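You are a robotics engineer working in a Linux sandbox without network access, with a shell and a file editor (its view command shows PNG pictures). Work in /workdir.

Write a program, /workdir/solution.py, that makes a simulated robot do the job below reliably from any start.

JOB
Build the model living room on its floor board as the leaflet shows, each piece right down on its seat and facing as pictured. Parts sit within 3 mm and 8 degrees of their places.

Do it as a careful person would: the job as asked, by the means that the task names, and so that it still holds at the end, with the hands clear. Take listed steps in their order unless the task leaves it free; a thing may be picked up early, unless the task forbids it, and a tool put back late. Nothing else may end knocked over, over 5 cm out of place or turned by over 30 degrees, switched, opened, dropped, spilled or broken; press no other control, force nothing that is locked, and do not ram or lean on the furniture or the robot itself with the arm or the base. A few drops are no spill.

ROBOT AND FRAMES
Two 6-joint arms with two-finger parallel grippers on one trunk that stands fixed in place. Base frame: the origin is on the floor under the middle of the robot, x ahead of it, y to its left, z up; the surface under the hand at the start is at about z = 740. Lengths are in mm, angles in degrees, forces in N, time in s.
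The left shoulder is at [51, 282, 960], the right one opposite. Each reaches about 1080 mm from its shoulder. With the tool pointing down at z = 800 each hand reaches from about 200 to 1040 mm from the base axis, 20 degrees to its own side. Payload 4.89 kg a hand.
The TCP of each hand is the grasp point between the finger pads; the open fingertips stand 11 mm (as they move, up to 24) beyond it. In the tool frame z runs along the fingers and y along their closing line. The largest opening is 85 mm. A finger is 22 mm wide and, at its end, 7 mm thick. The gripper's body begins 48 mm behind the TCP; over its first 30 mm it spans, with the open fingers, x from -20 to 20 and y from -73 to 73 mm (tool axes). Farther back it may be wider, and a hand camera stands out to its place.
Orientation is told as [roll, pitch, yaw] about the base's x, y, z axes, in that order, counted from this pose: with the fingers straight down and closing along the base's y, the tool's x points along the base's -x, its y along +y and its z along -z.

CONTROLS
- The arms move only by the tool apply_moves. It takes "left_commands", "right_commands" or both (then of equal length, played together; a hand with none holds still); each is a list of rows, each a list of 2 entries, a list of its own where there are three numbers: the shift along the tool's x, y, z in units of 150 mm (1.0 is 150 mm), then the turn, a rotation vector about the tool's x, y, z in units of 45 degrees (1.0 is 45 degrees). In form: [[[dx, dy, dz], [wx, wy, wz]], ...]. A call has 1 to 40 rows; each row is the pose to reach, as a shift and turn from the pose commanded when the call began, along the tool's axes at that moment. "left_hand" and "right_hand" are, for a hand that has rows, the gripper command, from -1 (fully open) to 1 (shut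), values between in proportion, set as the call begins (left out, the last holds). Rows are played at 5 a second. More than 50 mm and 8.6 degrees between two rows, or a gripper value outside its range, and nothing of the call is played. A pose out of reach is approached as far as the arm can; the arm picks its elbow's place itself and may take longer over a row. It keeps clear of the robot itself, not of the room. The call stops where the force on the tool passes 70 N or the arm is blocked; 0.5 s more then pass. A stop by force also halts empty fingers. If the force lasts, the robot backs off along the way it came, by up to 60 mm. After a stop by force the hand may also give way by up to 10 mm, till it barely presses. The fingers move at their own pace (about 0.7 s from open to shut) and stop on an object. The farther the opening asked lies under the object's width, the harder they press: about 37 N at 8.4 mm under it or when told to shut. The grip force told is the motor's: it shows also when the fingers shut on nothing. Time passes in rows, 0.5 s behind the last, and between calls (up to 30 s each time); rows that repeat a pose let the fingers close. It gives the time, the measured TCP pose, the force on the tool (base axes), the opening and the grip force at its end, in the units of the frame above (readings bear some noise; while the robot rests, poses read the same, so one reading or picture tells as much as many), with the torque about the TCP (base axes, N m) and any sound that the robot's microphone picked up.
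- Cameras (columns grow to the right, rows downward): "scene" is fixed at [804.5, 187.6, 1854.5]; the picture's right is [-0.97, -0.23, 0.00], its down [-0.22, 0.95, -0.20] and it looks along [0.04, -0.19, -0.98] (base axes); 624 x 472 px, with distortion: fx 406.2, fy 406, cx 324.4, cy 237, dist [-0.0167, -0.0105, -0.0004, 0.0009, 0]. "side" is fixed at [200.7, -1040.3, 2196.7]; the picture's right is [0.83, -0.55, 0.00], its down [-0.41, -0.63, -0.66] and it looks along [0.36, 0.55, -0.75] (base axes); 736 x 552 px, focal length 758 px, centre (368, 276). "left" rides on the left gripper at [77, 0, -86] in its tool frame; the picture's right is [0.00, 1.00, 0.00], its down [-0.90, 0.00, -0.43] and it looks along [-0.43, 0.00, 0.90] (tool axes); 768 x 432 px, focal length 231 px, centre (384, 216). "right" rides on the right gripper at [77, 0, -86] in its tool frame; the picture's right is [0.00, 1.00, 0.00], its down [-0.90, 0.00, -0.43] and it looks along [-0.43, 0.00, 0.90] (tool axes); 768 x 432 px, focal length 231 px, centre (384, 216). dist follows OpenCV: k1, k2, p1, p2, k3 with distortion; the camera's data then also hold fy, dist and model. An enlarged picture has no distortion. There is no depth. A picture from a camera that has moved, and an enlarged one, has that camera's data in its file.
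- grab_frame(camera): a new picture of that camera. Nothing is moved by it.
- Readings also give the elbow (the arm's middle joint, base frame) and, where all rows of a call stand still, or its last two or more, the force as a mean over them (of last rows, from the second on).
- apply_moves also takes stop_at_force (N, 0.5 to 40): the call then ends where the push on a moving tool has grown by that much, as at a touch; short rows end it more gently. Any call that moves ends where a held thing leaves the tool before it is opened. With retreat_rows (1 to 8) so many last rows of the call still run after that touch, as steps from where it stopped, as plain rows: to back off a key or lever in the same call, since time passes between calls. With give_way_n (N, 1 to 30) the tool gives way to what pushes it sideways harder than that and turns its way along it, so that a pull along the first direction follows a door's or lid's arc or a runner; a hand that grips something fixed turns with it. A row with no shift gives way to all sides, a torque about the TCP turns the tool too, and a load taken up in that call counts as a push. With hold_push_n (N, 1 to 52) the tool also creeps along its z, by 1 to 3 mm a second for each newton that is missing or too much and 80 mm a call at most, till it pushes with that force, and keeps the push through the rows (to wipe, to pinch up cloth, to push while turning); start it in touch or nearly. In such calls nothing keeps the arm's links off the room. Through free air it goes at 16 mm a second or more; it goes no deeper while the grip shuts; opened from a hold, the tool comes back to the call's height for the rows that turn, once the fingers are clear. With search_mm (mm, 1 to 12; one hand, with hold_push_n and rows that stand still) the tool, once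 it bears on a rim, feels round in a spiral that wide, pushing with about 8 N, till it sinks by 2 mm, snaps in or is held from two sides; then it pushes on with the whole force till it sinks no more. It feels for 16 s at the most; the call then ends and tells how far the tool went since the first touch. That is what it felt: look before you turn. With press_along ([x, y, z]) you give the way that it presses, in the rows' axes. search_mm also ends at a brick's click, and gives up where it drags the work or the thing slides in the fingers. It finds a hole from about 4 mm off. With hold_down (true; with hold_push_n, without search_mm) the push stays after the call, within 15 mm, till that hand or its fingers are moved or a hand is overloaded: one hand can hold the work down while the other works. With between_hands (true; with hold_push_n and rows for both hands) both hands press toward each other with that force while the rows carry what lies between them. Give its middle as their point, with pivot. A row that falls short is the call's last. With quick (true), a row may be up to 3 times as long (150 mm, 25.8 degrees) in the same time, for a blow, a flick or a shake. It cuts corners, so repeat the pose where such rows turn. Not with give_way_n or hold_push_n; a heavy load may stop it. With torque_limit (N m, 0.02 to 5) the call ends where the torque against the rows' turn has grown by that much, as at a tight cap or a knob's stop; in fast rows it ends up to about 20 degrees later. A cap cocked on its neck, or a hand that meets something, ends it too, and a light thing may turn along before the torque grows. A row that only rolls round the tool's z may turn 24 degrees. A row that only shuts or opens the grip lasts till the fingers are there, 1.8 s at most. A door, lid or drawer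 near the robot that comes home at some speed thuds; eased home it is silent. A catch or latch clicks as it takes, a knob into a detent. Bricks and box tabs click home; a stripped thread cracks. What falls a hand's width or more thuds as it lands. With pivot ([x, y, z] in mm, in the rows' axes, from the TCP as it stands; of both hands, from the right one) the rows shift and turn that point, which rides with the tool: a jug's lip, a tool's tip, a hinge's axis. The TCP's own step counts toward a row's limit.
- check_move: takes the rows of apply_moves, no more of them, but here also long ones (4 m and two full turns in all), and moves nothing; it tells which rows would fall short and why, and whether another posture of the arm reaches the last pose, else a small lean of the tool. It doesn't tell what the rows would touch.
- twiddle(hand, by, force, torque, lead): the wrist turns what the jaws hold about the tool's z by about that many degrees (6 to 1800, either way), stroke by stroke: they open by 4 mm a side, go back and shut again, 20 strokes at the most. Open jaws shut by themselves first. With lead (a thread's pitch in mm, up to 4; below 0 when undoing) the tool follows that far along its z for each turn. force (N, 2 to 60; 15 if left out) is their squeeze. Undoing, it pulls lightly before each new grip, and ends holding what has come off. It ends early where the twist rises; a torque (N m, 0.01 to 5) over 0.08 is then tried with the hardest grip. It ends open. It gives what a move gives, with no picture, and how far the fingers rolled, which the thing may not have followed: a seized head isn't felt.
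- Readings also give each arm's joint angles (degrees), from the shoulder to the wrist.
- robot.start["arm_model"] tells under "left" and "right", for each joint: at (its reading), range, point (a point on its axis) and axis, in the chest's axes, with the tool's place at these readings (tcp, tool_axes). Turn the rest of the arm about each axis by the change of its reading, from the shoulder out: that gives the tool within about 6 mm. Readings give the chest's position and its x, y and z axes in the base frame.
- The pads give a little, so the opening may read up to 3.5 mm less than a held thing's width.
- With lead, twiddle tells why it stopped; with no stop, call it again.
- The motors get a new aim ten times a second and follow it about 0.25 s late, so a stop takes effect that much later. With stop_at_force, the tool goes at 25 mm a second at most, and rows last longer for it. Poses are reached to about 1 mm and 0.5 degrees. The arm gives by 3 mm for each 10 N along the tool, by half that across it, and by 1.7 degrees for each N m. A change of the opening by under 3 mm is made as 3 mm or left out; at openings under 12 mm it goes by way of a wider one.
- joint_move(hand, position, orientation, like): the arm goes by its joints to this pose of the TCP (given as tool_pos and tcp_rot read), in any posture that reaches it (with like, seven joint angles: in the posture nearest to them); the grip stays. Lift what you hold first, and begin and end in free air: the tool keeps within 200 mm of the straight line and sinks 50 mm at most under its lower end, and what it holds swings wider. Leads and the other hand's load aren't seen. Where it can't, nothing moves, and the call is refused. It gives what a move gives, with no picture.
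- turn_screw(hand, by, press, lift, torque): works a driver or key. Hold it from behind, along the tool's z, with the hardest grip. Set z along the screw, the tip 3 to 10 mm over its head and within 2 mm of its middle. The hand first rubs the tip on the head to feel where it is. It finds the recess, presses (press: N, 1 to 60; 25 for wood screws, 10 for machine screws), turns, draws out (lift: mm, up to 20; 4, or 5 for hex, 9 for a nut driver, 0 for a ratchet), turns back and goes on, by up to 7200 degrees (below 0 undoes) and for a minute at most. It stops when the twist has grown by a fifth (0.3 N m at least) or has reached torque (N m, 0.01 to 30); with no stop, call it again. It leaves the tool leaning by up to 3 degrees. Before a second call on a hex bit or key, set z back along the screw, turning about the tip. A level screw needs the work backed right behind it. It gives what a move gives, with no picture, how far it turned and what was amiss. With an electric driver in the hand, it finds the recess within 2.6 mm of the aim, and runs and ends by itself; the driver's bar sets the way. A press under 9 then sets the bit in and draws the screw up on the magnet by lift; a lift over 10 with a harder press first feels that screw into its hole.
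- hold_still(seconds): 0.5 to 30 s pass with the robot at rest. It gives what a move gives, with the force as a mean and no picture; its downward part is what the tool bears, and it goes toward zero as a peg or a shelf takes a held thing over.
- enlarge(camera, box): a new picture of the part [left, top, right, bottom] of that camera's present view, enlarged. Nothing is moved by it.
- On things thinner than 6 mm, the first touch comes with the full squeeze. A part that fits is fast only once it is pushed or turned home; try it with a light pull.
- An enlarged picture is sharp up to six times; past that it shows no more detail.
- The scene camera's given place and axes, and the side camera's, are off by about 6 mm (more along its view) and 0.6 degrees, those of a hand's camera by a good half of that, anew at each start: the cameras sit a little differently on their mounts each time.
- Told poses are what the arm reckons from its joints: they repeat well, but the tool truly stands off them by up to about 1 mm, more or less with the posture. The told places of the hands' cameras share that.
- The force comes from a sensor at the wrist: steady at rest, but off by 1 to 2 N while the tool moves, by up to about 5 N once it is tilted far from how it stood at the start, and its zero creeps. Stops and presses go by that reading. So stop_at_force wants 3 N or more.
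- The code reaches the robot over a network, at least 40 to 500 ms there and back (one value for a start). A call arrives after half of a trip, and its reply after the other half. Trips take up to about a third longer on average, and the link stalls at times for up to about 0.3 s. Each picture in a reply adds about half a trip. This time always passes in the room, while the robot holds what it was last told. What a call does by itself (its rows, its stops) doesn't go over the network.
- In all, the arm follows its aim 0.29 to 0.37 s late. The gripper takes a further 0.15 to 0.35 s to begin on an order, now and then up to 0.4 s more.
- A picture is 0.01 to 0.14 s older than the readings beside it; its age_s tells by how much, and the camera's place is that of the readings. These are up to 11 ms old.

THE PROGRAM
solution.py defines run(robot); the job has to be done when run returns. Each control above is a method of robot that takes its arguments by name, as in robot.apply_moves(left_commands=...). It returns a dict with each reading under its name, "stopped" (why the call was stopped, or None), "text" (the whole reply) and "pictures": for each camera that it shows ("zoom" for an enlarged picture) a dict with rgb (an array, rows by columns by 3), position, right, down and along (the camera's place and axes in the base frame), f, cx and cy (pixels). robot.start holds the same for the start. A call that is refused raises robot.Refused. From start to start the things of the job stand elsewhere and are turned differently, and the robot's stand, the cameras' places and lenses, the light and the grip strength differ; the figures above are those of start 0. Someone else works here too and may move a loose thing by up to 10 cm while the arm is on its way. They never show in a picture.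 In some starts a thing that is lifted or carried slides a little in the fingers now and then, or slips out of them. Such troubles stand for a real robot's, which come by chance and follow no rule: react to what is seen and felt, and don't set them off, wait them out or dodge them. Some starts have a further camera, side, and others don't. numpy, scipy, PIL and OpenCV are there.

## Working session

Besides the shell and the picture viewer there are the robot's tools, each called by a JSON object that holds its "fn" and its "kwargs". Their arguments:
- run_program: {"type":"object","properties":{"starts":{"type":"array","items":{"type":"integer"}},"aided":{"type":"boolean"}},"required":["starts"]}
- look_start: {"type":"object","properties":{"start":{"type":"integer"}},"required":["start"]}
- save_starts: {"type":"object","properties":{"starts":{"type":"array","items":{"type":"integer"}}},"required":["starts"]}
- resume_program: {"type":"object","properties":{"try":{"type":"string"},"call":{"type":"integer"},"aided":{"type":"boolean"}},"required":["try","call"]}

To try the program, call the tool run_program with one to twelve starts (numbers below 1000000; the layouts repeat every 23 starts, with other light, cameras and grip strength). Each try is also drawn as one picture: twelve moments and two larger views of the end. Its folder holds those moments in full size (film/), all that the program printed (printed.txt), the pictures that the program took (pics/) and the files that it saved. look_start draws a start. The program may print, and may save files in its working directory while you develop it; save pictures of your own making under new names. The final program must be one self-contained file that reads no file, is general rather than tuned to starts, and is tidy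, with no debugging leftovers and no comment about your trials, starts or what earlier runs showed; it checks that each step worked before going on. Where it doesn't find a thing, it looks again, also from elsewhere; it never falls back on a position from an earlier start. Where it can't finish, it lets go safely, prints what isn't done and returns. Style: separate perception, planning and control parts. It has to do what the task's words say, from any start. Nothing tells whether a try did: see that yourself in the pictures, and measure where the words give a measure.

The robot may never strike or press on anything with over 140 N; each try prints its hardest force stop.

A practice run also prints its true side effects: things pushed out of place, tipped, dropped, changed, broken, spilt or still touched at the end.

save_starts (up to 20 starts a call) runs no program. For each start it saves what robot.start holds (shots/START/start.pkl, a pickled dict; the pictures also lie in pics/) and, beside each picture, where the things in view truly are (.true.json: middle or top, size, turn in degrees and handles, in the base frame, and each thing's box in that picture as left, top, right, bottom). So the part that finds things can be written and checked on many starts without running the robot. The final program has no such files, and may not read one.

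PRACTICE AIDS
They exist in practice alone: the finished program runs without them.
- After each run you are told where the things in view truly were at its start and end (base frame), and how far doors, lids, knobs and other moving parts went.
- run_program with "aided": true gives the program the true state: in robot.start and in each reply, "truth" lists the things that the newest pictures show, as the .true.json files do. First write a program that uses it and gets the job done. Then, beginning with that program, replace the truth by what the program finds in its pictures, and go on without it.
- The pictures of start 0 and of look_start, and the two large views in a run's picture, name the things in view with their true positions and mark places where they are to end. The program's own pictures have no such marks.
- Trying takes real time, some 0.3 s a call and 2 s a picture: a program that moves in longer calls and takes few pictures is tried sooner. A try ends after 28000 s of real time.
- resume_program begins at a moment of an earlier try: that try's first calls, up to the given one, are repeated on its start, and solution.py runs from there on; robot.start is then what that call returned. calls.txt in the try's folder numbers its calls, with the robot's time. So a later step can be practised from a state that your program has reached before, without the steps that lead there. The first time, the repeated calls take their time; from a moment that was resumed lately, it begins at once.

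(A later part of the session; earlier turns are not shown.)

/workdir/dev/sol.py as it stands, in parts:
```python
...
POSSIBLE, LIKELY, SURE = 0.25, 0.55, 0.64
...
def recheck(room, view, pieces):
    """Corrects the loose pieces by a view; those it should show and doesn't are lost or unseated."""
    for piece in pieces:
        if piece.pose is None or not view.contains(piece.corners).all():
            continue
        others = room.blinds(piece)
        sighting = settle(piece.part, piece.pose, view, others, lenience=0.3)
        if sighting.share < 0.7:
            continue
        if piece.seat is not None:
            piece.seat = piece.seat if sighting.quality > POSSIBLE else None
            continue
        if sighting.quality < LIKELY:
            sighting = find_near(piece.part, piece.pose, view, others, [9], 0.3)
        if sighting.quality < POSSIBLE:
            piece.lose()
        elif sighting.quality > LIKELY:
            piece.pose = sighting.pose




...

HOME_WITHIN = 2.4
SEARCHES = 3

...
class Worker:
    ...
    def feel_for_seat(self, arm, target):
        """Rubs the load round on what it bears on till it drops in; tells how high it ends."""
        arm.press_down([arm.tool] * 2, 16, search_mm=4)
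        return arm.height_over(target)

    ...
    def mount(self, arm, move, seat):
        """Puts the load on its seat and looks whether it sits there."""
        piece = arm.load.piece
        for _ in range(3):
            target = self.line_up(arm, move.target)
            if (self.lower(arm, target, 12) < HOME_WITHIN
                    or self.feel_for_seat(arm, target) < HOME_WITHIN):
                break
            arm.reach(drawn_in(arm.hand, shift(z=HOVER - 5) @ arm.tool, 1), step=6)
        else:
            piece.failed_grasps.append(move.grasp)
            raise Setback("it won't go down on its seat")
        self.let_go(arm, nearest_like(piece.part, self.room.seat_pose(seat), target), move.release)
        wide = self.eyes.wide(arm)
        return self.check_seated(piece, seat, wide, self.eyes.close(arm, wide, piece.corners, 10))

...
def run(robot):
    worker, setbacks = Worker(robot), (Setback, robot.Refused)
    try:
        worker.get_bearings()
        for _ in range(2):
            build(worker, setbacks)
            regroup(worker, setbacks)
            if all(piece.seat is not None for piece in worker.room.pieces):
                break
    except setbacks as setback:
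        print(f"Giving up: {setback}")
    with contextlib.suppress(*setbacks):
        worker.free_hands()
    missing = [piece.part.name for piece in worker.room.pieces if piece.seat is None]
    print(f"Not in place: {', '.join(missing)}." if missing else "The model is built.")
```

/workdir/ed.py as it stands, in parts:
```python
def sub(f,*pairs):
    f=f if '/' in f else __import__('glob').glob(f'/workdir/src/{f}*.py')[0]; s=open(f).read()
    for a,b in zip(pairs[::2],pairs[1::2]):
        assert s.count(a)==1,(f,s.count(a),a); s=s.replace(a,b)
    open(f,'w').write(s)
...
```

```bash
cd /workdir && cat > tmp/e1.py <<'E'
from ed import *
sub('p4b','''            piece.seat = piece.seat if sighting.quality > POSSIBLE else None
''','''            piece.seat = piece.seat if sighting.quality > 0.75 * LIKELY else None
''')
sub('p6','''                    or self.feel_for_seat(arm, target) < HOME_WITHIN):''','''                    or self.feel_for_seat(arm, target) < PRESSED_WITHIN):''',
'''HOME_WITHIN = 2.4
''','''# How high over its seat a piece may be reckoned to stop, when lowered and when pressed, and be home.
HOME_WITHIN, PRESSED_WITHIN = 2.4, 1.6
''')
sub('p7','(Setback, robot.Refused)','(Setback, robot.Refused, ValueError)')
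E
PYTHONPATH=. python3 tmp/e1.py && python3 build.py && cat dev/lint.py | head -30; cat src/p1_geometry.py; awk 'length>100{print FILENAME":"FNR": "$0}' src/*.py | sed 's/^src\///'
```

```text
import ast,builtins,sys,re
src=open('/workdir/dev/sol.py').read(); t=ast.parse(src)
top=set()
for n in ast.walk(t):
    if isinstance(n,(ast.FunctionDef,ast.ClassDef)): top.add(n.name)
    elif isinstance(n,ast.alias): top.add((n.asname or n.name).split('.')[0])
glob={n.id for s in t.body if isinstance(s,ast.Assign) for tg in s.targets for n in ast.walk(tg) if isinstance(n,ast.Name)}
def check(f):
    st={n.id for n in ast.walk(f) if isinstance(n,ast.Name) and isinstance(n.ctx,ast.Store)}|{n.arg for n in ast.walk(f) if isinstance(n,ast.arg)}|{n.name for n in ast.walk(f) if isinstance(n,ast.ExceptHandler)}
    ld={n.id for n in ast.walk(f) if isinstance(n,ast.Name) and isinstance(n.ctx,ast.Load)}
    u=ld-st-top-glob-set(dir(builtins)); v=st-ld-{'_','self',None}
    sh=st&({s.name for s in t.body if hasattr(s,'name')})
    if u or v or (sh and '-s' in sys.argv): print(f.name,'undefined',u,'unused',v,'shadows',sh)
for s in t.body:
    for f in ([s] if isinstance(s,ast.FunctionDef) else s.body if isinstance(s,ast.ClassDef) else []):
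        if isinstance(f,ast.FunctionDef): check(f)
attrs={n.attr for n in ast.walk(t) if isinstance(n,ast.Attribute) and isinstance(n.ctx,ast.Store)}
used={n.id for n in ast.walk(t) if isinstance(n,ast.Name) and isinstance(n.ctx,ast.Load)}|{n.attr for n in ast.walk(t) if isinstance(n,ast.Attribute) and isinstance(n.ctx,ast.Load)}
print('never used:',(top|glob|attrs)-used-{'__init__','run'})
print('long lines',sum(len(l)>100 for l in src.split('\n')),'lines',src.count('\n'))
"""Builds the model living room on its floor board.

Sections: geometry, the kit, the robot's model, perception, planning, control, the job.
Lengths are in mm and angles in degrees; poses are 4 x 4 matrices in the base frame.
"""
import contextlib
import copy
import functools
import itertools
from collections import namedtuple

import cv2
import numpy as np
from scipy.optimize import least_squares
from scipy.spatial import ConvexHull
from scipy.spatial.transform import Rotation

# ======================================================================================
# Geometry
# ======================================================================================

X, Y, Z = np.eye(3)


def unit(v):
    v = np.asarray(v, float)
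    return v / np.maximum(np.linalg.norm(v, axis=-1, keepdims=True), 1e-12)


def pose(position=(0, 0, 0), axes=np.eye(3)):
    out = np.eye(4)
    out[:3, :3], out[:3, 3] = axes, position
    return out


def shift(x=0.0, y=0.0, z=0.0):
    return pose((x, y, z))


def motion(twist, about=(0, 0, 0)):
    """The motion made of a shift twist[:3] and a rotation vector twist[3:] about a point."""
    axes = Rotation.from_rotvec(twist[3:], degrees=True).as_matrix()
    return pose(np.add(twist[:3], about) - axes @ about, axes)


def turn(axis, angle, about=(0, 0, 0)):
    return motion(np.r_[0, 0, 0, unit(axis) * angle], about)


def inverse(frame):
    return pose(-frame[:3, :3].T @ frame[:3, 3], frame[:3, :3].T)


def apply(frame, points):
    return np.asarray(points, float) @ frame[:3, :3].T + frame[:3, 3]


def distance(a, b):
    return np.linalg.norm((b - a)[:3, 3])


def turn_between(a, b):
    """The rotation vector, in base axes, that takes pose a to pose b."""
    return Rotation.from_matrix(b[:3, :3] @ a[:3, :3].T).as_rotvec(degrees=True)


def angle_between(a, b):
    cosine = (np.sum(a[:3, :3] * b[:3, :3]) - 1) / 2
    return np.degrees(np.arccos(np.clip(cosine, -1, 1)))


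def swing(start, end, about=(0, 0, 0)):
    """The least rotation that takes one direction to another."""
    start, end = unit(start), unit(end)
    axis = np.cross(start, end)
    if np.linalg.norm(axis) < 1e-6:
        axis = np.cross(start, X if abs(start[0]) < 0.9 else Y)
    return turn(axis, np.degrees(np.arccos(np.clip(start @ end, -1, 1))), about)


def heading(vector):
    return np.degrees(np.arctan2(vector[1], vector[0]))


def upright(frame):
    return frame[2, 2] > 0.9


def level(resting, frame):
    """The frame's place and heading, with the height and lean of a resting pose."""
    angle = turn_between(resting, frame)[2]
    return pose((frame - resting)[:3, 3] * [1, 1, 0]) @ turn(Z, angle, resting[:3, 3]) @ resting


def between(a, b, share):
    return motion(share * np.r_[b[:3, 3] - a[:3, 3], turn_between(a, b)], a[:3, 3]) @ a


def line(a, b, step, step_angle):
    """Evenly spaced poses from a (left out) to b."""
    count = int(np.ceil(max(distance(a, b) / step, angle_between(a, b) / step_angle, 1)))
    return [between(a, b, k / count) for k in range(1, count + 1)]


class Solid:
    """A convex body, given by its corners, with a paint name."""

    def __init__(self, corners, paint=None):
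        hull = ConvexHull(corners)
        self.paint, self.volume = paint, hull.volume
        self.corners = hull.points[hull.vertices]
        self.triangles, self.normals = hull.points[hull.simplices], hull.equations[:, :3]
        self.planes = np.unique(np.round(hull.equations, 5) + 0.0, axis=0)
        face, corner = np.nonzero(hull.neighbors > np.arange(len(self.normals))[:, None])
        sides = self.normals[np.c_[face, hull.neighbors[face, corner]]]
        ends = self.triangles[face[:, None], (corner[:, None] + [1, 2]) % 3]
        real = np.sum(sides[:, 0] * sides[:, 1], axis=1) < 0.99999
        self.edges, self.edge_sides = ends[real], sides[real]
        self.middle = (self.corners.min(0) + self.corners.max(0)) / 2
        self.radius = np.linalg.norm(self.corners - self.middle, axis=1).max()

    def distance(self, points):
        """About how far the points lie outside (below zero: inside)."""
        return (points @ self.planes[:, :3].T + self.planes[:, 3]).max(axis=-1)

    def hides(self, eye, points, grown=-0.05):
        """Which points the body, grown by a margin, hides from the eye."""
        rays = points - eye
        hidden = np.zeros(len(points), bool)
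        miss = np.linalg.norm(np.cross(unit(rays), self.middle - eye), axis=1)
        near = miss < self.radius + 2 * abs(grown)
        if near.any():
            height = self.planes[:, :3] @ eye + self.planes[:, 3] - grown
            rate = rays[near] @ self.planes[:, :3].T + 1e-12
            crossing = -height / rate
            enters = np.where(rate < 0, crossing, 0).max(axis=1, initial=0)
            leaves = np.where(rate > 0, crossing, 1).min(axis=1, initial=1)
            hidden[near] = enters < leaves
        return hidden

    def surface(self, spacing):
        """Points spread evenly over the faces, and their normals."""
        a, b, c = self.triangles.transpose(1, 0, 2)
        area = np.cumsum(np.linalg.norm(np.cross(b - a, c - a), axis=1) / 2)
        index = np.arange(max(4, int(area[-1] / spacing ** 2))) + 0.5
        face = np.searchsorted(area, index / len(index) * area[-1])
        share = index[:, None] * [0.7548777, 0.5698403] % 1
        share = np.where(share.sum(axis=1, keepdims=True) > 1, 1 - share, share)
        points = a[face] + share[:, :1] * (b - a)[face] + share[:, 1:] * (c - a)[face]
        return points, self.normals[face]

    def cloud(self, spacing):
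        """Points on the faces, edges and corners, for clearance checks."""
        points = np.vstack([self.corners, along_edges(self.edges, spacing)[0],
                            self.surface(1.5 * spacing)[0]])
        return points[np.unique(np.round(2 * points / spacing), axis=0, return_index=True)[1]]


def box_symmetries(solid):
    """The turns, the null turn first, that about take the box round a solid into itself."""
    size = np.ptp(solid.corners, axis=0)
    return [pose(solid.middle, axes) @ pose(-solid.middle)
            for axes in sorted(Rotation.create_group("O").as_matrix(), key=np.trace, reverse=True)
            if np.abs(np.abs(axes) @ size - size).max() < 4]


def along_edges(edges, spacing):
    """Evenly spaced points on a set of line segments, and the directions there."""
    run = edges[:, 1] - edges[:, 0]
    length = np.linalg.norm(run, axis=1)
    total = np.cumsum(length)
    at = np.arange(spacing / 2, length.sum() - 1e-6, spacing)
    edge = np.searchsorted(total, at)
    direction = run[edge] / length[edge, None]
    return edges[edge, 1] - direction * (total[edge] - at)[:, None], direction


def block(xs, ys, zs, paint=None, rounding=0.0):
    """A box over three ranges (a single number: a width about zero), maybe with round edges."""
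    spans = np.array([(-s / 2, s / 2) if np.isscalar(s) else sorted(s) for s in (xs, ys, zs)])
    corners = np.array(list(itertools.product(*(spans + [rounding, -rounding]))))
    if rounding:
        ball = unit([d for d in itertools.product((-1, -0.4, 0, 0.4, 1), repeat=3)
                     if np.abs(d).max() == 1 and (0 in d or np.abs(d).min() == 1)])
        corners = (corners[:, None] + rounding * ball).reshape(-1, 3)
    return Solid(corners, paint)


def lathe(profile, paint=None, at=np.eye(4), sides=32):
    """A turned body with the (radius, height) profile, placed at a pose."""
    angles = np.arange(sides) * 2 * np.pi / sides
    rings = [(r * np.cos(a), r * np.sin(a), z) for r, z in profile for a in angles]
    return Solid(apply(at, rings), paint)


def rod(start, end, radius, paint=None, sides=12):
    run = np.subtract(end, start)
    profile = [(radius, 0), (radius, np.linalg.norm(run))]
    return lathe(profile, paint, pose(start) @ swing(Z, run), sides)

p2_kit.py:86:         skins = [(*solid.surface(self.radius / 14), solid.paint) for solid in self.solids + self.marks]
p4a_view.py:114:             local = np.float32(local[:, None]) + np.float32(offsets @ self.camera[:3, :3]).T[..., None]
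p4a_view.py:196:     even = np.clip(3 * np.vecdot(changes, change).min(axis=0) / (slope ** 2 + 1e-6), 0.02, 1)[:, 1:-1]
p4a_view.py:254:     near, far = (fit_part(part, guess, [view], spread, reach=reach, **options) for reach in (1.3, 3.5))
p4a_view.py:283:     return (*thinned(80, *part.outline(eye, part.radius / 16)), *thinned(36, *facing_skin(part, eye)))
p4a_view.py:424:     """How sharply, from 0 to 1, the light changes at both ends of the socket; None: out of sight."""
p4a_view.py:429:     end = (length / 2 * along + lattice(2.75, 0.25, [along]))[:, None] + lattice(width / 3, 0.25, [across])
p4a_view.py:492:     """The sighting, in views from several sides, of a part that lies anyhow at one of the points."""
p4a_view.py:494:         scores = np.prod([0.03 + resemblance(part, frame, offsets, view, play) for view in views], 0)
p4a_view.py:509:     turns += [turn(Z, angle) @ rest for rest in [guess, *part.rests()] for angle in range(0, 360, 8)]
p4b_room.py:57:         return table + [(thing.part.solids, shift(z=-1.5) @ thing.pose) for thing in self.things(but)]
p4b_room.py:218:         corners = [np.linspace(low[k], high[k] - size[k], counts[k]).clip(0, rough.size[k] - size[k])
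p4b_room.py:262:         view.rgb *= np.median((sample(wide.rgb, in_wide) + 1) / (sample(view.rgb, grid) + 1), axis=0)
p4b_room.py:281:                 rows.append(apply(camera @ inverse(view.camera) @ fit.pose - board, corners).ravel())
p4b_room.py:298:     """Corrects the loose pieces by a view; those it should show and doesn't are lost or unseated."""
p5_planning.py:133:     middle, skin = apply(frame, piece.part.middle), apply(frame, thinned(60, piece.part.skin)[0]) + Z
p5_planning.py:149:         options += [(cost + farther / 100, aimed(middle, azimuth + aside, lean, spin, nearest + farther))
p5_planning.py:232:     corners = block(*np.transpose([part.middle - part.size / 2, part.middle + part.size / 2])).corners
p5_planning.py:401:                 return Move(hand, poses[k], widths[k], take, opening[0], target, release, cost, stages)
p5_planning.py:461:     targets = [(pose(spot) @ turn(Z, angle) @ like, 0) for angle in range(0, 360, 60) for like in likes]
p5_planning.py:611:         return two_handed_haul(piece, start, pose(spot) @ turn(Z, heading(start[:3, 0])), X, terrain)
p5_planning.py:625:         flat = pose(axes=swing(piece.pose[:3, 1], piece.pose[2, 1] * Z)[:3, :3] @ piece.pose[:3, :3])
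p6_control.py:7: # How high over its seat a piece may be reckoned to stop, when lowered and when pressed, and be home.
p6_control.py:64:         path = [row for a, b in itertools.pairwise([self.tool, *poses]) for row in line(a, b, step, 5)]
p6_control.py:150:             self.go(arm, aimed(self.room.board.middle + side * aside * Y, -side * azimuth, 30, 0, 420),
p6_control.py:204:                     self.follow_up(piece, search(piece.part, [np.eye(4)], view, ground, room.blinds()))
p6_control.py:207:                     sightings = search(piece.part, piece.part.rests(), view, ground, room.blinds())[:3]
p6_control.py:209:                         sightings.append(Sighting(room.sunk(piece.part, piece.last_pose), LIKELY, 1))
p6_control.py:227:             if piece.pose is None and all(distance(lead @ pose(part.middle), at) > 40 for at in visited):
p6_control.py:233:                     found = find_tumbled(part, lead, room.space_around(part, lead), views, room.blinds())
p6_control.py:239:         """Takes a view, unlike the earlier ones, of a piece's supposed place; gives arm and view."""
p6_control.py:248:         """Takes a wide and a close view, with a hand's camera, of where a piece is thought to be."""
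p6_control.py:424:                 f"{hand}_commands": arm.rows(frames @ holds[hand]) for hand, arm in self.arms.items()})
p6_control.py:468:             if arm.load or not in_the_open(arm.hand, arm.tool, arm.gap, None, Terrain(self.room), 30):
p6_control.py:477:                 arm.through(shift(z=self.room.table - arm.tool[2, 3]) @ arm.tool, step=5, stop_at_force=4)
p7_job.py:88:     while waiting := [(number, tries[k] >= ATTEMPTS / 2, k) for k, (number, seat) in enumerate(seats)
```

```bash
cd /workdir && ls && wc -l src/*.py && awk 'length>100{print FILENAME":"FNR": "$0}' src/*.py && cat build.py && cat ed.py
```

```text
build.py
dev
ed.py
mont.py
pics
runs
shots
solution.py
src
start0
tmp
util.py
   200 src/p1_geometry.py
   279 src/p2_kit.py
   113 src/p3_robot.py
   541 src/p4a_view.py
   316 src/p4b_room.py
   642 src/p5_planning.py
   478 src/p6_control.py
   113 src/p7_job.py
  2682 total
src/p2_kit.py:86:         skins = [(*solid.surface(self.radius / 14), solid.paint) for solid in self.solids + self.marks]
src/p4a_view.py:114:             local = np.float32(local[:, None]) + np.float32(offsets @ self.camera[:3, :3]).T[..., None]
src/p4a_view.py:196:     even = np.clip(3 * np.vecdot(changes, change).min(axis=0) / (slope ** 2 + 1e-6), 0.02, 1)[:, 1:-1]
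src/p4a_view.py:254:     near, far = (fit_part(part, guess, [view], spread, reach=reach, **options) for reach in (1.3, 3.5))
src/p4a_view.py:283:     return (*thinned(80, *part.outline(eye, part.radius / 16)), *thinned(36, *facing_skin(part, eye)))
src/p4a_view.py:424:     """How sharply, from 0 to 1, the light changes at both ends of the socket; None: out of sight."""
src/p4a_view.py:429:     end = (length / 2 * along + lattice(2.75, 0.25, [along]))[:, None] + lattice(width / 3, 0.25, [across])
src/p4a_view.py:492:     """The sighting, in views from several sides, of a part that lies anyhow at one of the points."""
src/p4a_view.py:494:         scores = np.prod([0.03 + resemblance(part, frame, offsets, view, play) for view in views], 0)
src/p4a_view.py:509:     turns += [turn(Z, angle) @ rest for rest in [guess, *part.rests()] for angle in range(0, 360, 8)]
src/p4b_room.py:57:         return table + [(thing.part.solids, shift(z=-1.5) @ thing.pose) for thing in self.things(but)]
src/p4b_room.py:218:         corners = [np.linspace(low[k], high[k] - size[k], counts[k]).clip(0, rough.size[k] - size[k])
src/p4b_room.py:262:         view.rgb *= np.median((sample(wide.rgb, in_wide) + 1) / (sample(view.rgb, grid) + 1), axis=0)
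src/p4b_room.py:281:                 rows.append(apply(camera @ inverse(view.camera) @ fit.pose - board, corners).ravel())
src/p4b_room.py:298:     """Corrects the loose pieces by a view; those it should show and doesn't are lost or unseated."""
src/p5_planning.py:133:     middle, skin = apply(frame, piece.part.middle), apply(frame, thinned(60, piece.part.skin)[0]) + Z
src/p5_planning.py:149:         options += [(cost + farther / 100, aimed(middle, azimuth + aside, lean, spin, nearest + farther))
src/p5_planning.py:232:     corners = block(*np.transpose([part.middle - part.size / 2, part.middle + part.size / 2])).corners
src/p5_planning.py:401:                 return Move(hand, poses[k], widths[k], take, opening[0], target, release, cost, stages)
src/p5_planning.py:461:     targets = [(pose(spot) @ turn(Z, angle) @ like, 0) for angle in range(0, 360, 60) for like in likes]
src/p5_planning.py:611:         return two_handed_haul(piece, start, pose(spot) @ turn(Z, heading(start[:3, 0])), X, terrain)
src/p5_planning.py:625:         flat = pose(axes=swing(piece.pose[:3, 1], piece.pose[2, 1] * Z)[:3, :3] @ piece.pose[:3, :3])
src/p6_control.py:7: # How high over its seat a piece may be reckoned to stop, when lowered and when pressed, and be home.
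src/p6_control.py:64:         path = [row for a, b in itertools.pairwise([self.tool, *poses]) for row in line(a, b, step, 5)]
src/p6_control.py:150:             self.go(arm, aimed(self.room.board.middle + side * aside * Y, -side * azimuth, 30, 0, 420),
src/p6_control.py:204:                     self.follow_up(piece, search(piece.part, [np.eye(4)], view, ground, room.blinds()))
src/p6_control.py:207:                     sightings = search(piece.part, piece.part.rests(), view, ground, room.blinds())[:3]
src/p6_control.py:209:                         sightings.append(Sighting(room.sunk(piece.part, piece.last_pose), LIKELY, 1))
src/p6_control.py:227:             if piece.pose is None and all(distance(lead @ pose(part.middle), at) > 40 for at in visited):
src/p6_control.py:233:                     found = find_tumbled(part, lead, room.space_around(part, lead), views, room.blinds())
src/p6_control.py:239:         """Takes a view, unlike the earlier ones, of a piece's supposed place; gives arm and view."""
src/p6_control.py:248:         """Takes a wide and a close view, with a hand's camera, of where a piece is thought to be."""
src/p6_control.py:424:                 f"{hand}_commands": arm.rows(frames @ holds[hand]) for hand, arm in self.arms.items()})
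src/p6_control.py:468:             if arm.load or not in_the_open(arm.hand, arm.tool, arm.gap, None, Terrain(self.room), 30):
src/p6_control.py:477:                 arm.through(shift(z=self.room.table - arm.tool[2, 3]) @ arm.tool, step=5, stop_at_force=4)
src/p7_job.py:88:     while waiting := [(number, tries[k] >= ATTEMPTS / 2, k) for k, (number, seat) in enumerate(seats)
import glob,sys
def text(): return ''.join(open(f).read() for f in sorted(glob.glob('/workdir/src/p*.py')))
if __name__=='__main__':
    t=text(); open('/workdir/dev/sol.py','w').write(t)
    if len(sys.argv)>1:
        open('/workdir/solution.py','w').write(t+''.join('\n'+open(f).read() for f in sys.argv[1:] if f!='final'))
def sub(f,*pairs):
    f=f if '/' in f else __import__('glob').glob(f'/workdir/src/{f}*.py')[0]; s=open(f).read()
    for a,b in zip(pairs[::2],pairs[1::2]):
        assert s.count(a)==1,(f,s.count(a),a); s=s.replace(a,b)
    open(f,'w').write(s)
def redef(f,name,new):
    """replace a def/class (Class.method allowed) by new text"""
    import ast
    f=__import__('glob').glob(f'/workdir/src/{f}*.py')[0]; s=open(f).read(); body=ast.parse(s).body
    for n in name.split('.'): node=[x for x in body if getattr(x,'name',0)==n][0]; body=node.body
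    L=s.split('\n'); a=min([node.lineno]+[d.lineno for d in node.decorator_list])-1; b=node.end_lineno
    if not new.strip():
        while b<len(L)-1 and not L[b].strip(): b+=1
    L[a:b]=new.strip('\n').split('\n') if new.strip() else []; open(f,'w').write('\n'.join(L))
```

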